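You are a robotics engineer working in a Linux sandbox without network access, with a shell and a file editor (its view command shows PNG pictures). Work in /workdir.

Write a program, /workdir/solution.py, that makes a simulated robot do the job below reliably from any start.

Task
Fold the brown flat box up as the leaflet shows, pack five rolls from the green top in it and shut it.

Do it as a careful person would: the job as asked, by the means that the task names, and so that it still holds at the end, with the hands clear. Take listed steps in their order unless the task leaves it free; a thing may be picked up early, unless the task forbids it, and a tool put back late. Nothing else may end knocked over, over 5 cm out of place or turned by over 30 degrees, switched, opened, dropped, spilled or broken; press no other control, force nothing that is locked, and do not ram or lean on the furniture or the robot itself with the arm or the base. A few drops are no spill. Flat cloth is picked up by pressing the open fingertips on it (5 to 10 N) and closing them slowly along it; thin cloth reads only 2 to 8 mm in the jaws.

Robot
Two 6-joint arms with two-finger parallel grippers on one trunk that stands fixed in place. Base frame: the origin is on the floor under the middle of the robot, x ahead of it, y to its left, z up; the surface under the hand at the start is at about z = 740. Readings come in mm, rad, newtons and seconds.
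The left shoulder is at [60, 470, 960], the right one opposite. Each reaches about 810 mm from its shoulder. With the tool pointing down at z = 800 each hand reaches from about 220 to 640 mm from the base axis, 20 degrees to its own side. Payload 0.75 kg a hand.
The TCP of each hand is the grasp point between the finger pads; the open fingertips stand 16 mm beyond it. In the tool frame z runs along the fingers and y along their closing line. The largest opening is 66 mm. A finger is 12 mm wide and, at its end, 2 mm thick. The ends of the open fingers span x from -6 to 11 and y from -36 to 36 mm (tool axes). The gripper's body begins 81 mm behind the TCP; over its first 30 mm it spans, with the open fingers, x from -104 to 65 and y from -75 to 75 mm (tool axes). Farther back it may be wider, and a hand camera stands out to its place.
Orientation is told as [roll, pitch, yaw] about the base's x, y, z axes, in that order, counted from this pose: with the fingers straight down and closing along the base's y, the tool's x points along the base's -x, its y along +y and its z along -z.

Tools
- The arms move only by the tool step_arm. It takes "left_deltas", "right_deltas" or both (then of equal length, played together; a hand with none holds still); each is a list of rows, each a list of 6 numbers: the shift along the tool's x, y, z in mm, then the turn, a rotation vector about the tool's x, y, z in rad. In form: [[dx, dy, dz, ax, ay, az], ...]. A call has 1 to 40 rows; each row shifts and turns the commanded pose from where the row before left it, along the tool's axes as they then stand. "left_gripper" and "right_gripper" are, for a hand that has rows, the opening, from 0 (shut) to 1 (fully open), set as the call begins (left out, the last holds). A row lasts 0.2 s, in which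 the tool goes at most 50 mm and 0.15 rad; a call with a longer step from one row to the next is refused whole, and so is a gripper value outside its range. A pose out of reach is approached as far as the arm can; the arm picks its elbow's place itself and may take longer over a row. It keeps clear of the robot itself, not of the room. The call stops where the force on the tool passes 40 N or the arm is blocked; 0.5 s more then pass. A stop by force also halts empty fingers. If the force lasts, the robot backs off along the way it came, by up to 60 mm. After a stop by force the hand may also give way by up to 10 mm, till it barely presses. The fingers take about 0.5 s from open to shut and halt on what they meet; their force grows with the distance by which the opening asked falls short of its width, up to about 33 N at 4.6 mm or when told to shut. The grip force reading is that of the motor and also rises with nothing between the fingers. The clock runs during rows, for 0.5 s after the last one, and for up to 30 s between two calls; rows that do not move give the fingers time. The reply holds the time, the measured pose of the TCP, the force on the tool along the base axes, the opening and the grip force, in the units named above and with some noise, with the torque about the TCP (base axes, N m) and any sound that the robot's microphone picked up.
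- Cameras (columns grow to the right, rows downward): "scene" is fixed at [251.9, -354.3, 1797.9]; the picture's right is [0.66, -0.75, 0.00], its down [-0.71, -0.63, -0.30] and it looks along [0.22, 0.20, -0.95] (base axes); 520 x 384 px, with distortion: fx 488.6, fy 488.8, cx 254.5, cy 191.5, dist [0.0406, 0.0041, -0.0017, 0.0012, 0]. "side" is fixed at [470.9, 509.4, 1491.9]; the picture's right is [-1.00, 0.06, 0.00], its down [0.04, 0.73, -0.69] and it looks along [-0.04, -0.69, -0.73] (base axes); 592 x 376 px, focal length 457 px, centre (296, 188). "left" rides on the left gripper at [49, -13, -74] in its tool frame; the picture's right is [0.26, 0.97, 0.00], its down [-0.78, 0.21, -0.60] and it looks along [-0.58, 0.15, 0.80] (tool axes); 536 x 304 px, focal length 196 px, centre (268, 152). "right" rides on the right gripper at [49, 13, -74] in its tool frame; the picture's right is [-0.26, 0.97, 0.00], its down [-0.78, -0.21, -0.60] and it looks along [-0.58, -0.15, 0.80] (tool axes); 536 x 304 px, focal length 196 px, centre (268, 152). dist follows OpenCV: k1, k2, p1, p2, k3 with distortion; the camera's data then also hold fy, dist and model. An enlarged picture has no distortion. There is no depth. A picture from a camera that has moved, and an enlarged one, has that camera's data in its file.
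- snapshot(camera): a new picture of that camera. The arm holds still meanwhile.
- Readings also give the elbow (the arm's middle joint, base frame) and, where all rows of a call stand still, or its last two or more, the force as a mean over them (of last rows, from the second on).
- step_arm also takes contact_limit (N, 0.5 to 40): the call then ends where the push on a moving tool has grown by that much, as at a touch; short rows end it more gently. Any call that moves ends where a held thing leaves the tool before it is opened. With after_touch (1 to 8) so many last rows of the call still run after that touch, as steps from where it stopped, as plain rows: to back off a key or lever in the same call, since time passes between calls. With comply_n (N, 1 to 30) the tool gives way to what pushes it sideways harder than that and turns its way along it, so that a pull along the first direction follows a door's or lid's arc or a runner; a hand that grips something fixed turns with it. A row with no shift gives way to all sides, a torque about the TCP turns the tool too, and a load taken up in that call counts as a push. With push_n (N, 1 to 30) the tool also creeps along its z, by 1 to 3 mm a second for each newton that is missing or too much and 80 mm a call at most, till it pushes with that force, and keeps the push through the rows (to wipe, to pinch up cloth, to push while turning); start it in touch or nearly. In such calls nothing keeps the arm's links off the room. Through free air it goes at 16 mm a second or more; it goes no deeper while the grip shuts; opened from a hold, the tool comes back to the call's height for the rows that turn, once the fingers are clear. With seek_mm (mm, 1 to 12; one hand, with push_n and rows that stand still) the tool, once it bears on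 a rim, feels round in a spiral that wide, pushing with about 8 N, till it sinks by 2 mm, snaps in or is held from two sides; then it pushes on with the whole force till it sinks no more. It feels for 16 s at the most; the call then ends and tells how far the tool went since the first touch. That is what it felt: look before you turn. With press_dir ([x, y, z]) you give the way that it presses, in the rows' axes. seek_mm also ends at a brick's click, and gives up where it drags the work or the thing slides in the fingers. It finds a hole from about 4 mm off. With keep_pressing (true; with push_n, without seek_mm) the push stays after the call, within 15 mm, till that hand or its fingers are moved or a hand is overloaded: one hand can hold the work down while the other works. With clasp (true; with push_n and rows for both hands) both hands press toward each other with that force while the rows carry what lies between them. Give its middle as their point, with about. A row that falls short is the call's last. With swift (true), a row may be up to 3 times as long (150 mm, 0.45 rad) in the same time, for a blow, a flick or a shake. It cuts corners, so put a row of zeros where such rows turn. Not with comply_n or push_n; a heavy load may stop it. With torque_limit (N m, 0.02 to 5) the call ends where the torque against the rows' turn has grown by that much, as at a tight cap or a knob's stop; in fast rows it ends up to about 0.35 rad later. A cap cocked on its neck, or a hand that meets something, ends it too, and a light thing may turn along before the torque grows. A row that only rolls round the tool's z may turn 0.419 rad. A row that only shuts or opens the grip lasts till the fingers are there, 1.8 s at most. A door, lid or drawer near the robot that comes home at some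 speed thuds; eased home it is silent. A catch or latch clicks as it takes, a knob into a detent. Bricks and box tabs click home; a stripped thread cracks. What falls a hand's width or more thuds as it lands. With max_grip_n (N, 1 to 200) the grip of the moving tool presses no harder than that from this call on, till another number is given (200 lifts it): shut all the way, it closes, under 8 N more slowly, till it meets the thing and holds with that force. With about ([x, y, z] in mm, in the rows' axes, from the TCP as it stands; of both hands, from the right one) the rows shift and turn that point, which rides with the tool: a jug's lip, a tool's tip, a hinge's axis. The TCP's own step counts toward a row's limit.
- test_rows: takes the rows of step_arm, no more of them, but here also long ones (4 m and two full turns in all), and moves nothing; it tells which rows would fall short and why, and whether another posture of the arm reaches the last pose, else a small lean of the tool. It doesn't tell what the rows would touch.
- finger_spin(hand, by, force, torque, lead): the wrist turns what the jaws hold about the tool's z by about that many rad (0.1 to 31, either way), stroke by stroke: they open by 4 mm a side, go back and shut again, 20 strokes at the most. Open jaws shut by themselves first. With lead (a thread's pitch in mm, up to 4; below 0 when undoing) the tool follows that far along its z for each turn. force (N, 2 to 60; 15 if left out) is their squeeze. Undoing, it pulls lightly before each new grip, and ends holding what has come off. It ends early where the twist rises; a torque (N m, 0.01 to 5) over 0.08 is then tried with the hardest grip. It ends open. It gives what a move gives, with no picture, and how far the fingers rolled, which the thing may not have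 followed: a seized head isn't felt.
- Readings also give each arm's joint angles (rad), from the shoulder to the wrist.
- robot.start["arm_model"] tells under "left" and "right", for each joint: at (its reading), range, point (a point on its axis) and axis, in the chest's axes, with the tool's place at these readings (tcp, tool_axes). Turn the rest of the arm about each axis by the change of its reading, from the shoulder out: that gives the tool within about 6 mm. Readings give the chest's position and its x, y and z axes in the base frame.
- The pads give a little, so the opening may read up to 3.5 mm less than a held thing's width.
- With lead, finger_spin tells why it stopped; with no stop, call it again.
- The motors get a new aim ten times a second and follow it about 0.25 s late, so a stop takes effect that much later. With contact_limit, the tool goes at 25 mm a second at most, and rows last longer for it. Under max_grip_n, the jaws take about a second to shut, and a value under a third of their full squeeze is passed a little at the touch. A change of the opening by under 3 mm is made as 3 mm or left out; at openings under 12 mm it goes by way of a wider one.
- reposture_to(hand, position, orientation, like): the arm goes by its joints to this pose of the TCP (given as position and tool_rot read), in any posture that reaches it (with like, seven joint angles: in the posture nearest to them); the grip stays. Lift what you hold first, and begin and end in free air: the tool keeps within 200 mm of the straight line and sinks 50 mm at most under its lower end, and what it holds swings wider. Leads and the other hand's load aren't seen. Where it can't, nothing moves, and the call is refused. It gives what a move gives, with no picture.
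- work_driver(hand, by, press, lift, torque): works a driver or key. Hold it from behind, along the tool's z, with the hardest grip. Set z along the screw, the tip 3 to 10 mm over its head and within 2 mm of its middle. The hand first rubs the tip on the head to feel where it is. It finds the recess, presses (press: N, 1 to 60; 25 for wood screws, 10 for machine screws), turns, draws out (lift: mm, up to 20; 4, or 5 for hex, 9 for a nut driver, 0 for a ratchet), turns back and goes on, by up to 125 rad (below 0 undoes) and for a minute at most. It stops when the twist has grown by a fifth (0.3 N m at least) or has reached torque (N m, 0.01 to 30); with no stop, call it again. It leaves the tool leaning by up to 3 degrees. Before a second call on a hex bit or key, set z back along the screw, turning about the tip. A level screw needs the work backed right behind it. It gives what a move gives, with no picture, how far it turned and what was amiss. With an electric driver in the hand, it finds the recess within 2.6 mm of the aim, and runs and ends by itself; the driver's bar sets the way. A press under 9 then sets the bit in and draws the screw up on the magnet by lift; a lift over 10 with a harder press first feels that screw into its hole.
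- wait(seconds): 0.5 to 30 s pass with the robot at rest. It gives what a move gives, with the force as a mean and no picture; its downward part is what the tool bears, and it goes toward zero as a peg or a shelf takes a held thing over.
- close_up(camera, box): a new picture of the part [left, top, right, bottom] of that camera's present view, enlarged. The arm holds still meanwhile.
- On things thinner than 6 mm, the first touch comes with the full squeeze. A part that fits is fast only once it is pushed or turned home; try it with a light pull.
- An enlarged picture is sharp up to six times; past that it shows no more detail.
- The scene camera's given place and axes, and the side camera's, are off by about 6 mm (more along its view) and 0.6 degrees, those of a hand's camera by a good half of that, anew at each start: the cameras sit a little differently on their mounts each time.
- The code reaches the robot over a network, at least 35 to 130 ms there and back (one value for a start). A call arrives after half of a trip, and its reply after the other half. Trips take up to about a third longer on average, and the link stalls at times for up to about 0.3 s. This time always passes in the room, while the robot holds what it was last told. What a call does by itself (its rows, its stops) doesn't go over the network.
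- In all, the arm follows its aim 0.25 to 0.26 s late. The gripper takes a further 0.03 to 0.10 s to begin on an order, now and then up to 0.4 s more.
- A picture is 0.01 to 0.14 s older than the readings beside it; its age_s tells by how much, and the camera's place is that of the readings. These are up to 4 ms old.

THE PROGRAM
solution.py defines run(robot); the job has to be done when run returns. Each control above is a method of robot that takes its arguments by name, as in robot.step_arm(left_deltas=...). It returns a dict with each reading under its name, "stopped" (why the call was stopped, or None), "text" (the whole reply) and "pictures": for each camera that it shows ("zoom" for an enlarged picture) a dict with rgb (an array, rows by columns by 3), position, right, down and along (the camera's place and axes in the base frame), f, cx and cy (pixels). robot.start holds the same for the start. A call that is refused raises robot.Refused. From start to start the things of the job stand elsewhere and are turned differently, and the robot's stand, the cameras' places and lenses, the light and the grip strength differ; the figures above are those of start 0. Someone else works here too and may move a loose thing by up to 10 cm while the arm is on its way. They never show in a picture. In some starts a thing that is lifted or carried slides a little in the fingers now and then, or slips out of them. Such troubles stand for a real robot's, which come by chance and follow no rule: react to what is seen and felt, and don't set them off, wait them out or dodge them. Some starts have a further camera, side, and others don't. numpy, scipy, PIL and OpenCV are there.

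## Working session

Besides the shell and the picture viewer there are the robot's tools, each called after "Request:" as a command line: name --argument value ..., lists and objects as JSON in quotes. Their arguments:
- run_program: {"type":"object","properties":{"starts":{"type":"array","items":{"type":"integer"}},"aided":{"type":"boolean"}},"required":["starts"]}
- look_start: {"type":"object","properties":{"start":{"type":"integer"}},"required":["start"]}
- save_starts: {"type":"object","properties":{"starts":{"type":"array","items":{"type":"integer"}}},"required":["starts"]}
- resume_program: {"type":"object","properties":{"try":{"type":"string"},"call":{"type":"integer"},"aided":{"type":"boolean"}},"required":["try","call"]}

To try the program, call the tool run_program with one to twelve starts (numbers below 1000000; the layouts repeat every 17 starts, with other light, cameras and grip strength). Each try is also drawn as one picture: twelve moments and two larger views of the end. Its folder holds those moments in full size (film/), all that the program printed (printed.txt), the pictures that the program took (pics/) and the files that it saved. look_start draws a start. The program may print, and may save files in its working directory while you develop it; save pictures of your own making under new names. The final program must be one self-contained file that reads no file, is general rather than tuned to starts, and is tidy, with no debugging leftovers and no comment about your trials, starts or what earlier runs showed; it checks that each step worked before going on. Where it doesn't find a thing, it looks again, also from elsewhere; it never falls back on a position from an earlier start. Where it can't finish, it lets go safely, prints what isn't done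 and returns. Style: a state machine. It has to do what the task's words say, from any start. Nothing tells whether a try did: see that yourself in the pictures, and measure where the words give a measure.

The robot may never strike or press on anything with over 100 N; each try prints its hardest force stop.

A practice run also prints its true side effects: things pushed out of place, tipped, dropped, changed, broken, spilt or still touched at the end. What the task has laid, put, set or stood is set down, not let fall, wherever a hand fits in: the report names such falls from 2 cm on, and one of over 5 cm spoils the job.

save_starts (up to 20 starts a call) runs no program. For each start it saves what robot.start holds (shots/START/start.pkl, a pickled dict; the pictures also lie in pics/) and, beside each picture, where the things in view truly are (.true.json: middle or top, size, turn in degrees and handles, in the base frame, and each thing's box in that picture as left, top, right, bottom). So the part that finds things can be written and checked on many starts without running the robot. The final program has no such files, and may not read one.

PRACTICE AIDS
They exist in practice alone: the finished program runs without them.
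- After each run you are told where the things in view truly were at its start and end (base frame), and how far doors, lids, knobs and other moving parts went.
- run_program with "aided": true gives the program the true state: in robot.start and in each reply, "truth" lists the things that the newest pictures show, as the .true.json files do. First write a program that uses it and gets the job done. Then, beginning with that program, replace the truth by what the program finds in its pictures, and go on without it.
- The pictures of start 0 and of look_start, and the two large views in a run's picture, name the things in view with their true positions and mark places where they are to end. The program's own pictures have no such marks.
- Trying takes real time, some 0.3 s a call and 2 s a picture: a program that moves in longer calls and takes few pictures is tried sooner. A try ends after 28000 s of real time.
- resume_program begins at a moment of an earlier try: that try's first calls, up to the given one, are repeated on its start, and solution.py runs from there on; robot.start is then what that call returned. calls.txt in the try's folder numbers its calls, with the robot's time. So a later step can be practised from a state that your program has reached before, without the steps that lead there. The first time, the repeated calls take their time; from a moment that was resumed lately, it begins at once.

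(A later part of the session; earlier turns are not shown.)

```bash
cd /workdir/dev; ls -la; wc -l *.py; cat geo.py
```

```text
total 136
drwxr-xr-x 2 agent agent  4096 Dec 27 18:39 .
drwxr-xr-x 8 agent agent  4096 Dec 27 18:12 ..
-rw-r--r-- 1 agent agent   933 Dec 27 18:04 an1.py
-rw-r--r-- 1 agent agent   529 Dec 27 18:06 an2.py
-rw-r--r-- 1 agent agent  2688 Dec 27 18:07 an3.py
-rw-r--r-- 1 agent agent  1974 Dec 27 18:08 an4.py
-rw-r--r-- 1 agent agent  7188 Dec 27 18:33 arm.py
-rw-r--r-- 1 agent agent   234 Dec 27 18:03 build.py
-rw-r--r-- 1 agent agent  3009 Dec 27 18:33 dbg.py
-rw-r--r-- 1 agent agent  1797 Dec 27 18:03 e1.py
-rw-r--r-- 1 agent agent   982 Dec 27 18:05 e2.py
-rw-r--r-- 1 agent agent  1232 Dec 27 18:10 e3.py
-rw-r--r-- 1 agent agent  2839 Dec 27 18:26 e4.py
-rw-r--r-- 1 agent agent   798 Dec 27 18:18 e5.py
-rw-r--r-- 1 agent agent  1545 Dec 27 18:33 e6.py
-rw-r--r-- 1 agent agent   299 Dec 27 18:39 e7.py
-rw-r--r-- 1 agent agent  2531 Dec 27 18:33 fold0.py
-rw-r--r-- 1 agent agent  3606 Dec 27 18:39 fold1.py
-rw-r--r-- 1 agent agent  5293 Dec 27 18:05 geo.py
-rw-r--r-- 1 agent agent   692 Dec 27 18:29 k.py
-rw-r--r-- 1 agent agent   748 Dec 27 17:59 lib0.py
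-rw-r--r-- 1 agent agent   902 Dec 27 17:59 mont.py
-rw-r--r-- 1 agent agent  1661 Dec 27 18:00 rect.py
-rw-r--r-- 1 agent agent  1161 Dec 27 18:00 rect2.py
-rw-r--r-- 1 agent agent   929 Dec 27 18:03 rob0.py
-rw-r--r-- 1 agent agent  1006 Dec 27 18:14 top.py
-rw-r--r-- 1 agent agent   804 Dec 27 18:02 util.py
-rw-r--r-- 1 agent agent 11368 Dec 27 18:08 vis.py
-rw-r--r-- 1 agent agent  4236 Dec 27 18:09 world.py
   20 an1.py
    8 an2.py
   56 an3.py
   32 an4.py
  163 arm.py
    7 build.py
   48 dbg.py
   39 e1.py
   27 e2.py
   22 e3.py
   57 e4.py
   15 e5.py
   28 e6.py
   10 e7.py
   44 fold0.py
   71 fold1.py
  159 geo.py
   11 k.py
   15 lib0.py
   19 mont.py
   29 rect.py
   23 rect2.py
   30 rob0.py
   21 top.py
   17 util.py
  238 vis.py
   98 world.py
 1307 total
import math
import time

import cv2
import numpy as np
from scipy.spatial.transform import Rotation

DOWN = np.diag([-1.0, 1.0, -1.0])
EX, EY, EZ = np.eye(3)
TABLE_Z = 740.0
CARD = 2.7


def vec(*xs):
    return np.array(xs, float)


def unit(v):
    return np.asarray(v, float) / np.linalg.norm(v)


def turn(rotvec):
    return cv2.Rodrigues(np.asarray(rotvec, float))[0]


def turn_deg(axis, degrees):
    return turn(unit(axis) * math.radians(degrees))


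def rotvec_of(rot):
    return Rotation.from_matrix(rot).as_rotvec()


def frame(rot=None, pos=None):
    t = np.eye(4)
    if rot is not None:
        t[:3, :3] = rot
    if pos is not None:
        t[:3, 3] = pos
    return t


def inverse(t):
    return frame(t[:3, :3].T, -t[:3, :3].T @ t[:3, 3])


def apply(t, points):
    return np.asarray(points, float) @ t[:3, :3].T + t[:3, 3]


def about(point, rot):
    point = np.asarray(point, float)
    return frame(rot, point - rot @ point)


def shift(*xyz):
    return frame(pos=vec(*xyz))


def flat_frame(x, y, yaw, z=TABLE_Z):
    return frame(turn(EZ * yaw), vec(x, y, z))


def yaw_of(t):
    return math.atan2(t[1, 0], t[0, 0])


# ---- box
def mirrored(half):
    return half + [(-u, v) for u, v in reversed(half)]


def make_panels():
    panels = {
        "base": (None, (0, 0), (1, 0), mirrored([(106.5, -81.6), (106.5, 81.6)])),
        "front": ("base", (0, 81.6), (1, 0), mirrored([(108.0, 81.6), (108.0, 134.5)])),
        "rim": ("front", (0, 134.5), (1, 0), mirrored([(103.8, 134.5), (103.8, 141.5)])),
        "inner": ("rim", (0, 141.5), (1, 0), mirrored([(103.6, 141.5), (100.9, 192.0)])),
        "back": ("base", (0, -81.6), (-1, 0), mirrored([(106.6, -134.4), (106.6, -81.6)])),
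        "lid": ("back", (0, -134.4), (-1, 0), mirrored([(102.6, -288.4), (102.6, -134.4)])),
        "tuck": ("lid", (0, -288.2), (-1, 0), mirrored([(85.8, -333.3), (97.6, -288.2)])),
    }
    for s, side in ((1, "far"), (-1, "near")):
        def outline(points):
            return [(s * u, v) for u, v in points][::s]
        panels[side + " side"] = ("base", (s * 106.5, 0), (0, -s),
                                  outline([(106.5, -79.0), (159.7, -79.0), (159.7, 79.0), (106.5, 79.0)]))
        for e, end in ((1, "front"), (-1, "back")):
            ear = [(109.7, 78.2), (157.7, 78.2), (157.7, 118.2), (147.7, 137.9), (109.7, 137.9)]
            panels[f"{side} {end} ear"] = (side + " side", (0, e * 78.2), (e, 0),
                                           outline([(u, e * v) for u, v in ear][::e]))
        panels[side + " wing"] = ("lid", (s * 102.2, 0), (0, -s),
                                  outline([(102.2, -280.9), (146.9, -264.1), (146.9, -190.6), (138.1, -173.0),
                                           (129.2, -159.5), (120.2, -149.6), (111.3, -143.5), (102.2, -141.3)]))
    return panels


PANELS = make_panels()


def panel_frames(angles):
    frames = {}
    for name, (parent, point, axis, _) in PANELS.items():
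        if parent is None:
            frames[name] = shift(0, 0, CARD / 2)
        else:
            frames[name] = frames[parent] @ about(vec(*point, 0), turn_deg(vec(*axis, 0), angles.get(name, 0.0)))
    return frames


# ---- arm
UPPER, FORE, HAND, CROOK = 305.9, 300.0, 199.7, 0.1974
SHOULDER = {"left": vec(60, 470, 960), "right": vec(60, -470, 960)}
Q_LOW = vec(-3.054, -1.815, 0.035, -3.054, -1.833, -3.054)
Q_HIGH = vec(3.054, 1.222, 3.107, 3.054, 2.199, 3.054)


def arm_frames(hand, q):
    """Frames of the six links; the last is the TCP."""
    s = 1.0 if hand == "right" else -1.0
    t1 = frame(turn(EZ * s * q[0]), SHOULDER[hand])
    t2 = t1 @ frame(turn(EY * q[1]))
    t3 = t2 @ shift(UPPER * math.sin(CROOK), 0, UPPER * math.cos(CROOK)) @ frame(turn(EY * q[2]))
    t4 = t3 @ shift(0, 0, FORE) @ frame(turn(EZ * s * q[3]))
    t5 = t4 @ frame(turn(EY * q[4]))
    t6 = t5 @ frame(turn(EZ * s * q[5])) @ shift(0, 0, HAND)
    return t1, t2, t3, t4, t5, t6


def joints_for(hand, tool, near=None):
    s = 1.0 if hand == "right" else -1.0
    w = tool[:3, 3] - HAND * tool[:3, 2] - SHOULDER[hand]
    d = np.linalg.norm(w)
    if d > UPPER + FORE - 0.5 or d < 60:
        return None
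    azimuth = math.atan2(w[1], w[0])
    lean = math.atan2(math.hypot(w[0], w[1]), w[2]) - math.acos((UPPER ** 2 + d * d - FORE ** 2) / (2 * UPPER * d))
    bend = math.pi - math.acos((UPPER ** 2 + FORE ** 2 - d * d) / (2 * UPPER * FORE))
    r = (turn(EZ * azimuth) @ turn(EY * (lean + bend))).T @ tool[:3, :3]
    pitch = math.acos(np.clip(r[2, 2], -1, 1))
    options = []
    for k in (1, -1):
        roll = math.atan2(k * r[1, 2], k * r[0, 2])
        spin = math.atan2(k * r[2, 1], -k * r[2, 0])
        options.append(vec(s * azimuth, lean - CROOK, bend + CROOK, s * roll, k * pitch, s * spin))
    if near is None:
        return options[0]
    return min(options, key=lambda q: np.abs(q - near)[3:].sum())


def jacobian(hand, q):
    """Shift (mm) and turn of the TCP for each radian of each joint."""
    s = 1.0 if hand == "right" else -1.0
    links = arm_frames(hand, q)
    columns = []
    for link, axis in zip(links, (s * EZ, EY, EY, s * EZ, EY, s * EZ)):
        a = link[:3, :3] @ axis
        columns.append(np.concatenate([np.cross(a, links[-1][:3, 3] - link[:3, 3]), a]))
    return np.array(columns).T
```

```bash
cd /workdir/dev; cat vis.py rob0.py world.py
```

```text
from geo import *


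class View:
    """One picture with its camera."""

    def __init__(self, picture):
        self.rgb = np.ascontiguousarray(picture["rgb"])
        right, down = unit(picture["right"]), np.asarray(picture["down"], float)
        down = unit(down - right * (down @ right))
        self.pose = frame(np.column_stack([right, down, np.cross(right, down)]), picture["position"])
        self.f = vec(picture["f"], picture.get("fy", picture["f"]))
        self.centre = vec(picture["cx"], picture["cy"]) - 0.5
        self.dist = np.asarray(picture.get("dist", np.zeros(5)), float)
        self.size = self.rgb.shape[1::-1]
        smooth = cv2.GaussianBlur(self.rgb.astype(np.float32), (0, 0), 0.8) + 4.0
        self.light = smooth[..., 1]
        self.red = np.log(smooth[..., 0] / smooth[..., 1])
        self.blue = np.log(smooth[..., 2] / smooth[..., 1])

    def pixels(self, points):
        """Pixel places of points given in the camera's frame."""
        xy = points[..., :2] / np.maximum(points[..., 2:], 1.0)
        if self.dist.any():
            k1, k2, p1, p2, k3 = self.dist[:5]
            x, y = np.clip(xy[..., 0], -3, 3), np.clip(xy[..., 1], -3, 3)
            r2 = x * x + y * y
            g = 1 + r2 * (k1 + r2 * (k2 + r2 * k3))
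            xy = np.stack([x * g + 2 * p1 * x * y + p2 * (r2 + 2 * x * x),
                           y * g + p1 * (r2 + 2 * y * y) + 2 * p2 * x * y], -1)
        return xy * self.f + self.centre

    def project(self, points):
        return self.pixels(apply(inverse(self.pose), points))

    def on_plane(self, pixels, z):
        k = np.array([[self.f[0], 0, self.centre[0]], [0, self.f[1], self.centre[1]], [0, 0, 1]])
        xy = cv2.undistortPoints(np.asarray(pixels, float).reshape(-1, 1, 2), k, self.dist).reshape(-1, 2)
        rays = np.column_stack([xy, np.ones(len(xy))]) @ self.pose[:3, :3].T
        return self.pose[:3, 3] + rays * ((z - self.pose[2, 3]) / rays[:, 2:])

    def inside(self, pixels, margin=1.0):
        return ((pixels > margin) & (pixels < vec(*self.size) - 1 - margin)).all(-1)

    def sample(self, layer, pixels):
        p = np.asarray(pixels, np.float32)
        shape = p.shape[:-1]
        p = p.reshape(shape[0], -1, 2)
        return cv2.remap(layer, p[..., 0], p[..., 1], cv2.INTER_LINEAR, borderMode=cv2.BORDER_REPLICATE).reshape(shape)


def make_rim_points(spacing=4.0):
    """Points along each panel's edges, with the edge's direction."""
    rims = {}
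    for name, (_, _, _, outline) in PANELS.items():
        corners = np.array(outline, float)
        points, ways = [], []
        for a, b in zip(corners, np.roll(corners, -1, 0)):
            length = np.linalg.norm(b - a)
            for t in (np.arange(int(length / spacing)) + 0.5) / max(1, int(length / spacing)):
                p = a + t * (b - a)
                if name == "inner" and p[1] > 190 and 38 < abs(p[0]) < 78:
                    continue
                points.append([*p, 0.0])
                ways.append([*(b - a) / length, 0.0])
        rims[name] = np.array(points), np.array(ways)
    return rims


RIMS = make_rim_points()


def panel_corners(name, placed):
    corners = np.array(PANELS[name][3], float)
    return [apply(placed, np.column_stack([corners, np.full(len(corners), z)])) for z in (-CARD / 2, CARD / 2)]


def clipped(polygon, nearest=8.0):
    out = []
    for a, b in zip(polygon, np.roll(polygon, -1, 0)):
        if a[2] >= nearest:
            out.append(a)
        if (a[2] >= nearest) != (b[2] >= nearest):
            out.append(a + (b - a) * (nearest - a[2]) / (b[2] - a[2]))
    return np.array(out).reshape(-1, 3)


def box_mask(view, box_in_camera, angles):
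    mask = np.zeros(view.size[::-1], np.uint8)
    for name, placed in panel_frames(angles).items():
        corners = np.vstack([clipped(c) for c in panel_corners(name, box_in_camera @ placed)])
        if len(corners) >= 3:
            hull = cv2.convexHull((np.clip(view.pixels(corners), -8000, 8000) * 8).astype(np.int32))
            cv2.fillConvexPoly(mask, hull, 1, shift=3)
    return mask


def outline_matches(view, box_in_camera, angles, reach_mm):
    """Where the card meets the green top near the model's outline: (panel, point on it, pixel, normal, px per mm)."""
    mask = box_mask(view, box_in_camera, angles)
    found = []
    for name, placed in panel_frames(angles).items():
        t = box_in_camera @ placed
        points, ways = RIMS[name]
        mid = apply(t, points)
        keep = (mid[:, 2] > 25) & view.inside(view.pixels(mid), 3)
        if not keep.any():
            continue
        points, ways, mid = points[keep], ways[keep], mid[keep]
        along = view.pixels(apply(t, points + ways)) - view.pixels(mid)
        normal = np.column_stack([along[:, 1], -along[:, 0]]) / np.maximum(np.linalg.norm(along, axis=1), 1e-6)[:, None]
        scale = view.f[0] / mid[:, 2]
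        for sign in (1, -1):
            n = sign * normal
            rise = ((view.pixels(apply(t, points + EZ)) - view.pixels(mid)) * n).sum(1)
            edge = points + np.outer(np.sign(rise), EZ) * CARD / 2
            at = view.pixels(apply(t, edge))
            probes = at[:, None] + n[:, None] * (1.5 + np.outer(scale, [0.5, 2.0, 4.0]))[..., None]
            free = np.flatnonzero(view.sample(mask, probes).max(1) == 0)
            if not len(free):
                continue
            half = np.maximum(reach_mm * scale[free], 2.0) + 3.0
            steps = np.outer(half, np.linspace(-1, 1, 49))
            line = at[free, None] + n[free, None] * steps[..., None]
            red, blue = view.sample(view.red, line), view.sample(view.blue, line)
            seen = view.inside(line, 0)
            gap = np.clip(np.round(2.6 / (half / 24)), 1, 14).astype(int)
            for k, i in enumerate(free):
                g, r = gap[k], red[k]
                drop = r[:-2 * g] - r[2 * g:]
                good = (drop > 0.27) & (r[:-2 * g] > 0.06) & (r[2 * g:] < -0.1) & (blue[k, :-2 * g] < -0.17)
                good &= seen[k, :-2 * g] & seen[k, 2 * g:]
                if not good.any():
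                    continue
                j = int(np.argmax(np.where(good, drop - 0.15 * np.abs(np.arange(len(drop)) + g - 24) / 24, -9)))
                part = np.clip((r[j:j + 2 * g + 1] - r[j + 2 * g]) / drop[j], 0, 1)
                offset = steps[k, j] + (part.sum() - 0.5) * half[k] / 24
                found.append((name, edge[i], at[i] + n[i] * offset, n[i], scale[i]))
    return found


def nudge(x):
    return frame(turn(x[3:6]), x[:3])


def solve_robust(residuals, x, sigma, centre=None, scale=1.0, rounds=4):
    """Gauss-Newton with Cauchy weights and a Gaussian prior; returns the estimate, its covariance and the residuals."""
    centre = np.zeros(len(x)) if centre is None else centre
    prior = np.diag(1 / sigma ** 2)
    for _ in range(rounds):
        r = residuals(x)
        jac = np.column_stack([(residuals(x + 1e-3 * s * e) - r) / (1e-3 * s) for s, e in zip(sigma, np.eye(len(x)))])
        w = 1 / (1 + (r / scale) ** 2) / scale ** 2
        info = jac.T @ (jac * w[:, None]) + prior
        x = x - np.linalg.solve(info, jac.T @ (w * r) + prior @ (x - centre))
    return x, np.linalg.inv(info), residuals(x)


def match_residuals(view, matches):
    names = sorted({m[0] for m in matches})
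    groups = [(n, np.array([i for i, m in enumerate(matches) if m[0] == n])) for n in names]
    points, pixels, normals, scales = (np.array([m[k] for m in matches]) for k in (1, 2, 3, 4))
    unit_px = np.maximum(scales, 1.5)

    def residuals(box_in_camera, frames):
        placed = np.empty_like(points)
        for name, rows in groups:
            placed[rows] = apply(box_in_camera @ frames[name], points[rows])
        return ((view.pixels(placed) - pixels) * normals).sum(1) / unit_px
    return residuals


def fit_camera(view, box, angles, reaches=(14, 8, 4, 2, 2), sig=(10, 0.06)):
    """Camera pose (base frame) that makes the box's outline fit."""
    x = np.zeros(6)
    sigma = vec(*[sig[0]] * 3, *[sig[1]] * 3)
    frames = panel_frames(angles)
    for reach in reaches:
        m = outline_matches(view, inverse(view.pose @ nudge(x)) @ box, angles, reach)
        if len(m) < 10:
            return None
        res = match_residuals(view, m)
        x, cov, r = solve_robust(lambda y: res(inverse(view.pose @ nudge(y)) @ box, frames), x, sigma, scale=reach / 4)
    return view.pose @ nudge(x), cov, r, m


def draw(view, box_in_camera, angles, matches=(), k=2):
    im = cv2.resize(view.rgb[:, :, ::-1], None, fx=k, fy=k, interpolation=cv2.INTER_CUBIC)
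    for name, placed in panel_frames(angles).items():
        for z in (CARD / 2,):
            p = apply(box_in_camera @ placed, RIMS[name][0] + EZ * z)
            for u in (view.pixels(p[p[:, 2] > 10]) + 0.5) * k - 0.5:
                if np.abs(u).max() < 5000:
                    cv2.circle(im, (int(u[0] * 8), int(u[1] * 8)), 6, (255, 0, 0), -1, cv2.LINE_AA, 3)
    for m in matches:
        u = (m[2] + 0.5) * k - 0.5
        cv2.circle(im, (int(u[0] * 8), int(u[1] * 8)), 7, (0, 0, 255), -1, cv2.LINE_AA, 3)
    return im


TIP_X, TIP_Z = 2.6, 16.0


def finger_edges(side, width):
    """Points on the outline of one fingertip as its hand camera sees it (tool frame), with the outline's direction."""
    y = width / 2
    a, b, c = vec(-2.1, side * y, TIP_Z), vec(7.2, side * y, TIP_Z), vec(7.2, side * (y + 3.1), TIP_Z)
    from_a, from_c = vec(-0.35, side * 0.1, -1), vec(0.22, side * 0.39, -1)
    backs = np.arange(3, 30, 2.5)
    points = [a + (b - a) * t for t in (0.25, 0.4, 0.6, 0.75)] + [a + from_a * t for t in backs] + [c + from_c * t for t in backs]
    return np.array(points), np.array([EX] * 4 + [-from_a] * len(backs) + [from_c] * len(backs))


def fit_mount(view, mount, width):
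    """The hand camera's true place on the tool, from where it sees the open fingertips."""
    x = np.zeros(6)
    for reach in (14, 8, 4, 2, 2):
        into = inverse(mount @ nudge(x))
        matches = []
        for side in (1, -1):
            points, ways = finger_edges(side, width)
            at = view.pixels(apply(into, points))
            along = view.pixels(apply(into, points + ways)) - at
            normals = side * np.column_stack([along[:, 1], -along[:, 0]]) / np.linalg.norm(along, axis=1)[:, None]
            steps = np.arange(-reach - 3, reach + 3.01, 0.25)
            for p, u, n, line in zip(points, at, normals, view.sample(view.light, at[:, None] + normals[:, None] * steps[:, None])):
                dark, bright = line[:-20], line[20:]
                score = np.where((dark < 0.55 * bright) & (dark < 70), (bright - dark) / (dark + 20), 0)
                j = int(np.argmax(score))
                if score[j] > 0.6:
                    part = np.clip((bright[j] - line[j:j + 21]) / (bright[j] - dark[j]), 0, 1)
                    matches.append((p, u + n * (steps[j] + (part.sum() - 0.5) * 0.25), n))
        if len(matches) < 30:
            return None
        points, pixels, normals = (np.array(column) for column in zip(*matches))
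        x, _, r = solve_robust(lambda y: ((view.pixels(apply(inverse(mount @ nudge(y)), points)) - pixels) * normals).sum(1),
                               x, vec(2.5, 2.5, 4, 0.005, 0.005, 0.005), scale=reach / 5)
    return mount @ nudge(x) if (np.abs(r) < 0.5).sum() >= 36 else None
from vis import *
import pickle


def pose_read(reading, hand):
    return frame(Rotation.from_euler("xyz", reading[hand + "_tool_rot"]).as_matrix() @ DOWN, reading[hand + "_position"])


def between(a, b, t):
    return frame(a[:3, :3] @ turn(t * rotvec_of(a[:3, :3].T @ b[:3, :3])), a[:3, 3] + t * (b[:3, 3] - a[:3, 3]))


def spaced(poses, step, twist):
    out = []
    for a, b in zip(poses, poses[1:]):
        d = inverse(a) @ b
        n = max(1, math.ceil(np.linalg.norm(d[:3, 3]) / step - 1e-6), math.ceil(np.linalg.norm(rotvec_of(d[:3, :3])) / twist - 1e-6))
        out += [between(a, b, (i + 1) / n) for i in range(n)]
    return out


def row_of(a, b):
    d = inverse(a) @ b
    return [float(x) for x in (*d[:3, 3], *rotvec_of(d[:3, :3]))]


def tool_at(pos, z, y):
    z = unit(z)
    y = unit(np.asarray(y, float) - z * (np.asarray(y, float) @ z))
    return frame(np.column_stack([np.cross(y, z), y, z]), pos)
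from rob0 import *

HINGES = [name for name in PANELS if name != "base"]
POSE = slice(0, 3)
FOLDS = slice(3, 3 + len(HINGES))
FIXED_CAMERA = {"scene": slice(17, 23), "side": slice(23, 29)}
JOINT_OFFSET = {"left": slice(29, 35), "right": slice(35, 41)}
PLAY = {"left": slice(41, 47), "right": slice(47, 53)}
MOUNT_TURN = {"left": slice(53, 56), "right": slice(56, 59)}
PLAY_SIGMA = vec(0.6, 0.6, 0.6, 0.002, 0.002, 0.002)


class World:
    """Kalman estimate of the box (place and folds), of the arms' joint offsets and of the cameras' mounts."""

    def __init__(self):
        self.x = np.zeros(59)
        sigma = np.zeros(59)
        sigma[POSE], sigma[FOLDS] = (30, 30, 0.1), 0.05
        for part in FIXED_CAMERA.values():
            sigma[part] = (6, 6, 10, 0.01, 0.01, 0.01)
        for hand in SHOULDER:
            sigma[JOINT_OFFSET[hand]] = (0.015, 0.015, 0.02, 0.04, 0.04, 0.04)
            sigma[PLAY[hand]], sigma[MOUNT_TURN[hand]] = PLAY_SIGMA, 0.005
        self.cov = np.diag(sigma ** 2)
        self.mount = {}

    def box(self, x=None):
        return flat_frame(*(self.x if x is None else x)[POSE])

    def angles(self, x=None):
        return dict(zip(HINGES, (self.x if x is None else x)[FOLDS]))

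    def angle(self, name):
        return self.x[FOLDS.start + HINGES.index(name)]

    def reset(self, index, value, sigma):
        self.x[index] = value
        self.cov[index, :] = self.cov[:, index] = 0
        self.cov[index, index] = sigma ** 2

    def expect(self, name, angle, sigma):
        self.reset(FOLDS.start + HINGES.index(name), angle, sigma)

    def loosen(self, mm, degrees):
        self.cov[POSE, POSE] += np.diag(vec(mm, mm, math.radians(degrees)) ** 2)

    def hand_moved(self, hand):
        for i, sigma in enumerate(PLAY_SIGMA):
            self.reset(PLAY[hand].start + i, 0.0, sigma)

    def tool(self, hand, q, x=None):
        x = self.x if x is None else x
        return arm_frames(hand, q + x[JOINT_OFFSET[hand]])[-1]

    def camera(self, view, x=None):
        x = self.x if x is None else x
        if view.name in FIXED_CAMERA:
            return view.given @ nudge(x[FIXED_CAMERA[view.name]])
        hand = view.name
        return (self.tool(hand, view.joints, x) @ nudge(x[PLAY[hand]])
                @ about(vec(TIP_X, 0, TIP_Z), turn(x[MOUNT_TURN[hand]])) @ self.mount[hand])

    def box_in(self, view, x=None):
        return inverse(self.camera(view, x)) @ self.box(x)

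    def update(self, view, reaches=(8, 4, 2, 1.5), noise=0.5):
        """Fits the box's outline in one picture; returns the matches that agree."""
        parts = [POSE, FOLDS] + ([FIXED_CAMERA[view.name]] if view.name in FIXED_CAMERA else
                                 [JOINT_OFFSET[view.name], PLAY[view.name], MOUNT_TURN[view.name]])
        index = np.concatenate([np.arange(p.start, p.stop) for p in parts])
        steps = np.sqrt(np.diag(self.cov)) * 1e-3
        prior = np.linalg.inv(self.cov)
        x = self.x.copy()
        for reach in reaches:
            matches = outline_matches(view, self.box_in(view, x), self.angles(x), reach)
            if len(matches) < 12:
                return []
            misfit = match_residuals(view, matches)
            frames, placed = panel_frames(self.angles(x)), self.box_in(view, x)
            r0 = misfit(placed, frames)
            jac = np.zeros((len(r0), len(x)))
            for i in index:
                y = x.copy()
                y[i] += steps[i]
                is_fold = FOLDS.start <= i < FOLDS.stop
                moved = misfit(placed, panel_frames(self.angles(y))) if is_fold else misfit(self.box_in(view, y), frames)
                jac[:, i] = (moved - r0) / steps[i]
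            x0, scale = x.copy(), max(reach / 4, 0.4)
            for _ in range(4):
                r = r0 + jac @ (x - x0)
                w = 1 / (1 + (r / scale) ** 2) / max(scale, noise) ** 2
                info = jac.T @ (jac * w[:, None]) + prior
                x = x - np.linalg.solve(info, jac.T @ (w * r) + prior @ (x - self.x))
        self.x, self.cov = x, np.linalg.inv(info)
        self.cov = (self.cov + self.cov.T) / 2
        view.pose = self.camera(view)
        return [m for m, e in zip(matches, r) if abs(e) < 0.7]
```

```bash
cd /workdir/dev; cat arm.py dbg.py fold0.py fold1.py e7.py
```

```text
from world import *

LEVER = vec(450, 450, 350, 200, 200, 40)
STIFFNESS = vec(43, 265, 227, 10.4, 37, 10.4) * 1e3


class Arm:
    """One arm, driven in joint space with a lead that cancels the joints' friction."""

    def __init__(self, hand, world, reading):
        self.hand, self.world = hand, world
        self.q = None
        self.read(reading)
        self.sent = pose_read(reading, hand)
        self.aim = self.q.copy()
        self.way = np.zeros(6)
        self.lag = np.zeros(6)
        self.press, self.lead = 0.0, np.zeros(6)
        self.learned = {1: np.zeros(6), -1: np.zeros(6)}

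    def read(self, reading):
        listed = np.delete(reading[self.hand + "_joint angles"], 2)
        q = joints_for(self.hand, pose_read(reading, self.hand), listed)
        self.q = listed if q is None or abs(listed[4]) < 0.1 else q
        self.width = reading[self.hand + "_width"]
        self.force = np.array(reading[self.hand + "_ft_force"])

    @property
    def pose(self):
        return self.world.tool(self.hand, self.q)

    def joints(self, pose, near=None):
        offset = self.world.x[JOINT_OFFSET[self.hand]]
        q = joints_for(self.hand, pose, (self.aim if near is None else near) + offset)
        return None if q is None else q - offset

    def friction_lag(self, q, way):
        reach = np.linalg.norm(apply(arm_frames(self.hand, q)[-1], vec(0, 0, -90))[:2] - SHOULDER[self.hand][:2])
        forward = vec(-4, -17, -6, -3, -7, -4) * 1e-3 + self.learned[1]
        backward = vec(3, max(12 + 0.1 * (reach - 280), 12), 10, 4, 3, 3) * 1e-3 + self.learned[-1]
        return np.where(way > 0, forward, backward)

    def commands(self, poses, step, twist, press=0.0, at=0.0):
        """Commanded poses that carry the tool through the true poses, at last pressing down with the point `at` of the closing line."""
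        out = []
        self.run_up = np.zeros(6)
        poses = spaced([self.world.tool(self.hand, self.aim)] + list(poses), step, twist)
        for pose, push in zip(poses, np.linspace(self.press, press, len(poses) + 1)[1:]):
            q = self.joints(pose)
            if q is None:
                raise RuntimeError("out of reach")
            dq = q - self.aim
            way = np.where(np.abs(dq) < 1e-6, self.way, np.sign(dq))
            self.run_up = np.where(way == self.way, self.run_up, 0) + np.abs(dq)
            limit = 8 * np.abs(dq)
            self.lag += np.clip(self.friction_lag(q, way) - self.lag, -limit, limit)
            self.aim, self.way = q, way
            force = -push * EZ
            wrench = np.concatenate([force, np.cross(pose[:3, :3] @ vec(TIP_X, at, TIP_Z), force)])
            self.lead = jacobian(self.hand, q).T @ wrench / STIFFNESS
            self.lead[1] *= np.interp(self.lag[1], (-0.01, 0.02), (1.0, 1.35))
            out.append(arm_frames(self.hand, q - self.lag + self.lead)[-1])
        self.press = press
        return out

    def learn(self):
        miss = self.q - self.aim
        for j in np.flatnonzero(self.run_up > 0.02):
            self.learned[int(self.way[j])][j] += 0.4 * np.clip(miss[j], -0.015, 0.015)

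    def correction(self):
        """The next commanded pose that takes up what is left of the joints' misses."""
        miss = self.aim - self.q
        for j in np.flatnonzero(np.abs(miss) * LEVER > 0.5):
            way = np.sign(miss[j])
            ahead = self.q[j] - (self.aim[j] - self.lag[j])
            usual = self.friction_lag(self.aim, np.full(6, way))[j]
            if way != self.way[j] or way * (ahead - usual) > 0.004:
                self.lag[j] = usual + way * 0.002
            else:
                self.lag[j] -= 0.8 * miss[j]
            self.way[j] = way
        return arm_frames(self.hand, self.aim - self.lag)[-1]

    def miss(self):
        d = inverse(self.world.tool(self.hand, self.aim)) @ self.pose
        return np.linalg.norm(apply(d, vec(0, 0, TIP_Z)) - vec(0, 0, TIP_Z)), math.degrees(np.linalg.norm(rotvec_of(d[:3, :3])))


class Rig:
    """The robot with its arms and cameras."""

    def __init__(self, robot):
        self.robot = robot
        self.world = World()
        self.arms = {hand: Arm(hand, self.world, robot.start) for hand in SHOULDER}
        self.reply = robot.start

    def send(self, hand, commanded, width=None, **options):
        arm = self.arms[hand]
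        poses = []
        for a, b in zip([arm.sent] + commanded, commanded):
            poses += spaced([a, b], 48, 0.14)
        if width is not None:
            options[hand + "_gripper"] = float(np.clip(width / 66, 0, 1))
        for i in range(0, len(poses), 40):
            part = poses[i:i + 40]
            options[hand + "_deltas"] = [row_of(a, b) for a, b in zip([arm.sent] + part, part)]
            self.reply = self.robot.step_arm(**options)
            arm.sent = part[-1]
            for each in self.arms.values():
                each.read(self.reply)
            short = [f"{k}: {v}" for k, v in self.reply.items() if "out of reach" in k]
            if short:
                raise RuntimeError(short[0])
            if self.reply["stopped"]:
                print("STOPPED", self.reply["stopped"])
                arm.sent = pose_read(self.reply, hand)
                arm.aim, arm.lag, arm.press = arm.q.copy(), np.zeros(6), 0.0
                break
        self.world.hand_moved(hand)
        return self.reply

    def move(self, hand, poses, width=None, step=30.0, twist=0.11, free=True, settle=0, tolerance=1.0, press=0.0, at=0.0,
             **options):
        arm = self.arms[hand]
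        self.send(hand, arm.commands(poses if isinstance(poses, list) else [poses], step, twist, press, at), width, **options)
        if free and not press:
            arm.learn()
        for _ in range(settle):
            mm, degrees = arm.miss()
            if mm < tolerance and degrees < 0.5 * tolerance:
                break
            self.send(hand, [arm.correction()])

    def grip(self, hand, width, rows=2, **options):
        return self.send(hand, [self.arms[hand].sent] * rows, width, **options)

    def view(self, name, picture):
        view = View(picture)
        view.name, view.given = name, view.pose
        if name in self.arms:
            arm = self.arms[name]
            view.joints = arm.q.copy()
            if name not in self.world.mount:
                mount = fit_mount(view, inverse(pose_read(self.reply, name)) @ view.given, arm.width)
                if mount is None:
                    return None
                self.world.mount[name] = mount
        view.pose = self.world.camera(view)
        return view

    def look(self, name):
        self.seen = self.robot.snapshot(camera=name)
        return self.view(name, self.seen["pictures"][name])

    def zoom(self, name, points):
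        """A close-up from a fixed camera of the part that holds the points."""
        whole = self.view(name, self.robot.start["pictures"][name])
        at = whole.project(points)
        box = np.clip([*at.min(0), *at.max(0)], 0, [*whole.size] * 2)
        self.seen = self.robot.close_up(camera=name, box=[int(v) for v in box])
        return self.view(name, self.seen["pictures"]["zoom"])
from arm import *
np.set_printoptions(linewidth=200,suppress=True,precision=1)
SHORT={'right side':'near side','left side':'far side','right front ear':'near front ear','left front ear':'far front ear','right back ear':'near back ear','left back ear':'far back ear','front wall':'front','wall top':'rim','inner wall':'inner','back wall':'back','lid':'lid','lid flap':'tuck','right lid wing':'near wing','left lid wing':'far wing'}
def truth(reply):
    out={}
    for t in reply.get('truth',[]):
        n=t['name']
        if n=='brown flat box': out['box']=(*t['centre'],(t['yaw']+360)%360-180,t['tilt'])
        elif 'now' in t and n.startswith('brown'): out[SHORT.get(n[15:],n[15:])]=t['now']
    return out
def brief(n): return ''.join(w[0] for w in n.split()).upper() if ' ' in n else n
def say(rig,label,hand='right'):
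    a=rig.arms[hand]; B=inverse(rig.world.box()); T=B@a.pose
    tips=[apply(T,[TIP_X,s*a.width/2,TIP_Z]) for s in (-1,1)]
    tr=truth(rig.reply)
    snd=[l for l in rig.reply['text'].split('\n') if ':' not in l or 'sound' in l or 'heard' in l]
    print(f"{rig.reply['t']:.0f} {label}: tips{tips[0]}{tips[1]} w{a.width:.1f} g{rig.reply[hand+'_grasp_force']:.1f} F{np.round(B[:3,:3]@a.force)}",
          ' '.join(f'{brief(k)}={v:.0f}' for k,v in sorted(tr.items()) if k!='box' and abs(v)>0.4), ' '.join(f'{v:.0f}' for v in tr.get('box',())), *snd)
def shot(rig,name,cam='scene',centre=(0,0,20),half=170):
    B=rig.world.box()
    pts=apply(B,[np.array(centre)+half*vec(np.cos(a),np.sin(a),0) for a in np.arange(0,6.28,0.5)])
    v=rig.zoom(cam,pts); cv2.imwrite(name+'.png',v.rgb[:,:,::-1]); return v
def hand_shot(rig,name,hand='right'):
    v=rig.look(hand); cv2.imwrite(name+'.png',v.rgb[:,:,::-1]); return v
def aided_start(robot):
    rig=Rig(robot); W=rig.world
    b=truth(robot.start)['box']; W.x[POSE]=b[0],b[1],np.radians(b[3])
    W.cov[POSE,POSE]=np.diag([1,1,0.01**2])
    for cam in ('scene','right'):
        v=rig.view(cam,robot.start['pictures'][cam]); print(cam,len(W.update(v,(24,16,8,4,2,1.5))))
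    rig.move('left',frame(DOWN,[300,400,1050]))
    B=W.box()
    for p,yaw,tilt in (((-60,-120,130),80,(0,0)),((-20,0,110),20,(20,0)),((-100,-30,110),90,(-10,15))):
        rig.move('right',B@frame(turn(np.radians([*tilt,0]))@turn_deg(EZ,yaw)@DOWN,p))
        print(len(W.update(rig.look('right'),(12,8,4,2,1.5))),np.degrees(W.x[JOINT_OFFSET['right']]),W.x[POSE],rig.arms['right'].miss())
    return rig
def save(rig,name):
    pickle.dump((rig.world,rig.arms),open(name,'wb'))

LOG=[]
_send=Rig.send
def send_logged(self,hand,commanded,width=None,**o):
    r=_send(self,hand,commanded,width,**o); a=self.arms[hand]
    LOG.append(dict(hand=hand,t=r['t'],cmd=joints_for(hand,a.sent,a.q),q=a.q.copy(),aim=a.aim.copy(),way=a.way.copy(),run=a.run_up.copy(),press=a.press,F=np.array(r[hand+'_ft_force']),T=np.array(r[hand+'_ft_torque'])))
    return r
Rig.send=send_logged
def dump(): pickle.dump(LOG,open('log.pkl','wb'))
def quiet(): print('\n'.join(['.'*200]*16))
from dbg import *
FLAP={'near side':(53.2,0),'far side':(53.2,0),'near wing':(44.7,-227),'far wing':(44.7,-227),'tuck':(45.1,0),'inner':(50.5,0)}
def hinge_frame(name,angles,along=0.0):
    """Origin on the crease; x outward in the parent's plane, z the parent's inner normal."""
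    parent,point,axis,_=PANELS[name]
    a=vec(*axis,0)
    return panel_frames(angles)[parent]@frame(np.column_stack([np.cross(EZ,a),-a,EZ]),vec(*point,0)+np.abs(a)*along)
def jaws(H,inner,alpha,w,s,lean=0.0):
    R=turn_deg(-EY,alpha)@turn_deg(EX,lean)@np.column_stack([s*EY,s*EX,-EZ])
    return H@frame(R,np.array(inner,float)-R@vec(TIP_X,-s*w/2,TIP_Z))
def tell(rig,label,H,s,name,hand='right'):
    a=rig.arms[hand]; T=inverse(H)@a.pose
    tips=[apply(T,[TIP_X,k*s*a.width/2,TIP_Z]) for k in (-1,1)]
    e=T[:3,1]*s
    tr=truth(rig.reply)
    snd=[l for l in rig.reply['text'].split('\n') if ':' not in l or 'sound' in l or 'heard' in l]
    print(f"{rig.reply['t']:.0f} {label}: in{tips[0]} out{tips[1][[0,2]]} a{np.degrees(np.arctan2(e[2],e[0])):.1f} w{a.width:.1f} g{rig.reply[hand+'_grasp_force']:.1f} F{np.round(H[:3,:3].T@a.force)[[0,2]]} th={tr.get(name)}",
          ' '.join(f'{brief(k)}={v:.0f}' for k,v in sorted(tr.items()) if k not in('box',name) and abs(v)>2), ' '.join(f'{v:.0f}' for v in tr.get('box',())), *snd)
def sync(rig,cam='scene'):
    """take hinge angles from the truth"""
    W=rig.world
    for k,v in truth(rig.reply).items():
        if k in HINGES: W.expect(k,v,0.5)
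def best_sign(A,H):
    def cost(s):
        q=A.joints(jaws(H,(0,0,20),0,66,s))
        return 99 if q is None else abs(q[5])
    return min((1,-1),key=cost)
h='right'
def relook(rig):
    W=rig.world; v=rig.look('right'); sync(rig); b=truth(rig.reply).get('box')
    if b:
        for i,(val,sg) in enumerate(((b[0],0.7),(b[1],0.7),(np.radians(b[3]),0.008))): W.reset(i,val,sg)
    else: W.loosen(5,1.5)
    return len(W.update(v,(6,4,2,1.5)))
def place(rig,name):
    return rig.world.box()@hinge_frame(name,rig.world.angles(),FLAP[name][1])
def drag(rig,goal,P=10,v=-40):
    A=rig.arms[h]; W=rig.world; B=W.box()
    def T(B,z): return B@frame(DOWN,(TIP_X,v,z+TIP_Z))
    rig.move(h,T(B,70),66,max_grip_n=200); relook(rig); B=W.box()
    rig.move(h,T(B,10),step=20)
    rig.send(h,A.commands([T(B,2)],4,0.1)+A.commands([T(B,1)],0.5,0.1,P)+A.commands([T(goal,1)],15,0.05,P)+A.commands([T(goal,5)],2,0.1)+A.commands([T(goal,80)],30,0.1))
    relook(rig); print('dragged',W.x[:2],np.degrees(W.x[2]),'goal',goal[:2,3],np.degrees(yaw_of(goal)))
from fold0 import *
def sin(a): return math.sin(math.radians(a))
def cos(a): return math.cos(math.radians(a))
ZP=-0.5
def goto_station(rig,goal,tol=12):
    W=rig.world
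    for k in range(4):
        if np.linalg.norm(W.box()[:2,3]-goal[:2,3])<tol and abs(yaw_of(W.box())-yaw_of(goal))<0.06: return
        drag(rig,goal)
def land(rig,name,d,w,P,tilt,top,at):
    A=rig.arms[h]; H=place(rig,name); s=best_sign(A,H)
    if np.linalg.norm(A.pose[:2,3]-H[:2,3])>80: rig.move(h,jaws(H,(-d,0,100),tilt,w,s),w,max_grip_n=200)
    rig.move(h,jaws(H,(-d,0,top),tilt,w,s),w,max_grip_n=200)
    relook(rig); H=place(rig,name)
    rig.move(h,jaws(H,(-d,0,top),tilt,w,s),settle=1)
    rig.move(h,jaws(H,(-d,0,6),tilt,w,s),step=15,settle=2,tolerance=0.8)
    rig.send(h,A.commands([jaws(H,(-d,0,ZP+0.5),tilt,w,s)],4,0.1)+A.commands([jaws(H,(-d,0,ZP),tilt,w,s)],0.3,0.1,P,-s*w*at)); tell(rig,'down',H,s,name)
    return H,s
def span(L,d,th,a):
    over=L*sin(th-a)-d*sin(a)-1.35*cos(a)
    return (L*cos(th)+d)*cos(a)+(L*sin(th)-1.35)*sin(a)+1.35*sin(th-a)-0.087*over, over
def leave(rig,H,s,name,d,a):
    A=rig.arms[h]; w=A.width
    rig.move(h,jaws(H,(-d,0,5),a,w,s),step=3,free=False,max_grip_n=200)
    rig.move(h,[jaws(H,(-d-10,0,35),a,66,s),jaws(H,(-d-10,0,75),a/3,66,s)],66); tell(rig,'up',H,s,name); sync(rig)
def stage(rig,name,P=14,end=180):
    W=rig.world; A=rig.arms[h]; L=FLAP[name][0]; th=max(W.angle(name),0)
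    top=max(L*sin(th)+14,30)
    if th<28:
        d=9 if th<12 else min(63-L*cos(th),14)
        w=min(span(L,d,th,0)[0]+3,66)
        print('LEVER',name,th,d)
        H,s=land(rig,name,d,w,P,-2.4 if th<3 else -1,top,0.25 if th<3 else 0.5)
        rig.grip(h,w-14,rows=1,max_grip_n=7); tell(rig,'grip',H,s,name)
        a=0
        if rig.reply['right_grasp_force']>2:
            for a in (4,14,25,36,47):
                w0=A.width
                rig.move(h,jaws(H,(-d-0.04*a,0,ZP),a,w0,s),w0-10,twist=0.05,step=5,press=P,at=-s*w0/2); tell(rig,f't{a}',H,s,name)
                if A.width<w0-7: break
        leave(rig,H,s,name,d+0.04*a,a)
        return
    d=min(63-span(L,0,th,0)[0],L-10)
    print('SQUEEZE',name,th,d)
    w=min(span(L,d,th,0)[0]+5,66)
    H,s=land(rig,name,d,w,P,2,top,0.5)
    over=span(L,d,th,0)[1]
    last=130 if d<L-22 else 120
    for a in (10,20,30,39,47,47):
        t=a+min(math.degrees(math.asin(min((over+d*sin(a)+1.35*cos(a))/L,1))),last-47)
        if a==47 and t<last-1 and prev==47: t=last
        elif a==47 and prev==47: break
        prev=a
        w=span(L,d,t,a)[0]+1.5
        rig.move(h,jaws(H,(-d,0,ZP),a,w-1.5,s),w,twist=0.06,step=5,press=P,at=-s*w/2); tell(rig,f'a{a} t{t:.0f} w{w:.0f}',H,s,name)
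    if d<L-22:
        leave(rig,H,s,name,d,47); return
    w=A.width; r=L-span(L,d,last,47)[1]*0.85
    tip=apply(inverse(H)@A.pose,[TIP_X,s*w/2,TIP_Z]); r=np.hypot(tip[0],tip[2]); t0=math.degrees(math.atan2(tip[2],tip[0]))
    def over_pose(t):
        p=vec(r*cos(t)-0.06*(t-t0),0,r*sin(t)+(ZP+1.35)*min(1,(t-t0)/30))
        a=min(47,math.degrees(math.asin(np.clip((p[2]-2.5)/w,-1,1))))
        return jaws(H,p-w*vec(cos(a),0,sin(a)),a,w,s)
    for t,F in ((135,8),(150,10),(165,12),(end,14)):
        rig.move(h,[over_pose(t-7),over_pose(t)],step=5,twist=0.06,press=F,at=s*w/2); tell(rig,f'flat{t}',H,s,name)
    rig.move(h,[over_pose(t) for t in (160,140,120)],step=8,free=False); tell(rig,'back',H,s,name)
    rig.move(h,[jaws(H,(-d,0,40),30,66,s),jaws(H,(-d,0,80),10,66,s)],66); tell(rig,'up',H,s,name); sync(rig)
def fold(rig,name,target=85):
    for k in range(7):
        if rig.world.angle(name)>target: break
        stage(rig,name)
from fold1 import *
def run(robot):
  try:
    rig=aided_start(robot); W=rig.world
    for name in ('far side','near side'):
        goto_station(rig,flat_frame(425,-370,0))
        fold(rig,name)
        shot(rig,name.replace(' ','_'))
  finally:
    dump(); save(rig,'state.pkl'); print(' '*2600)
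```

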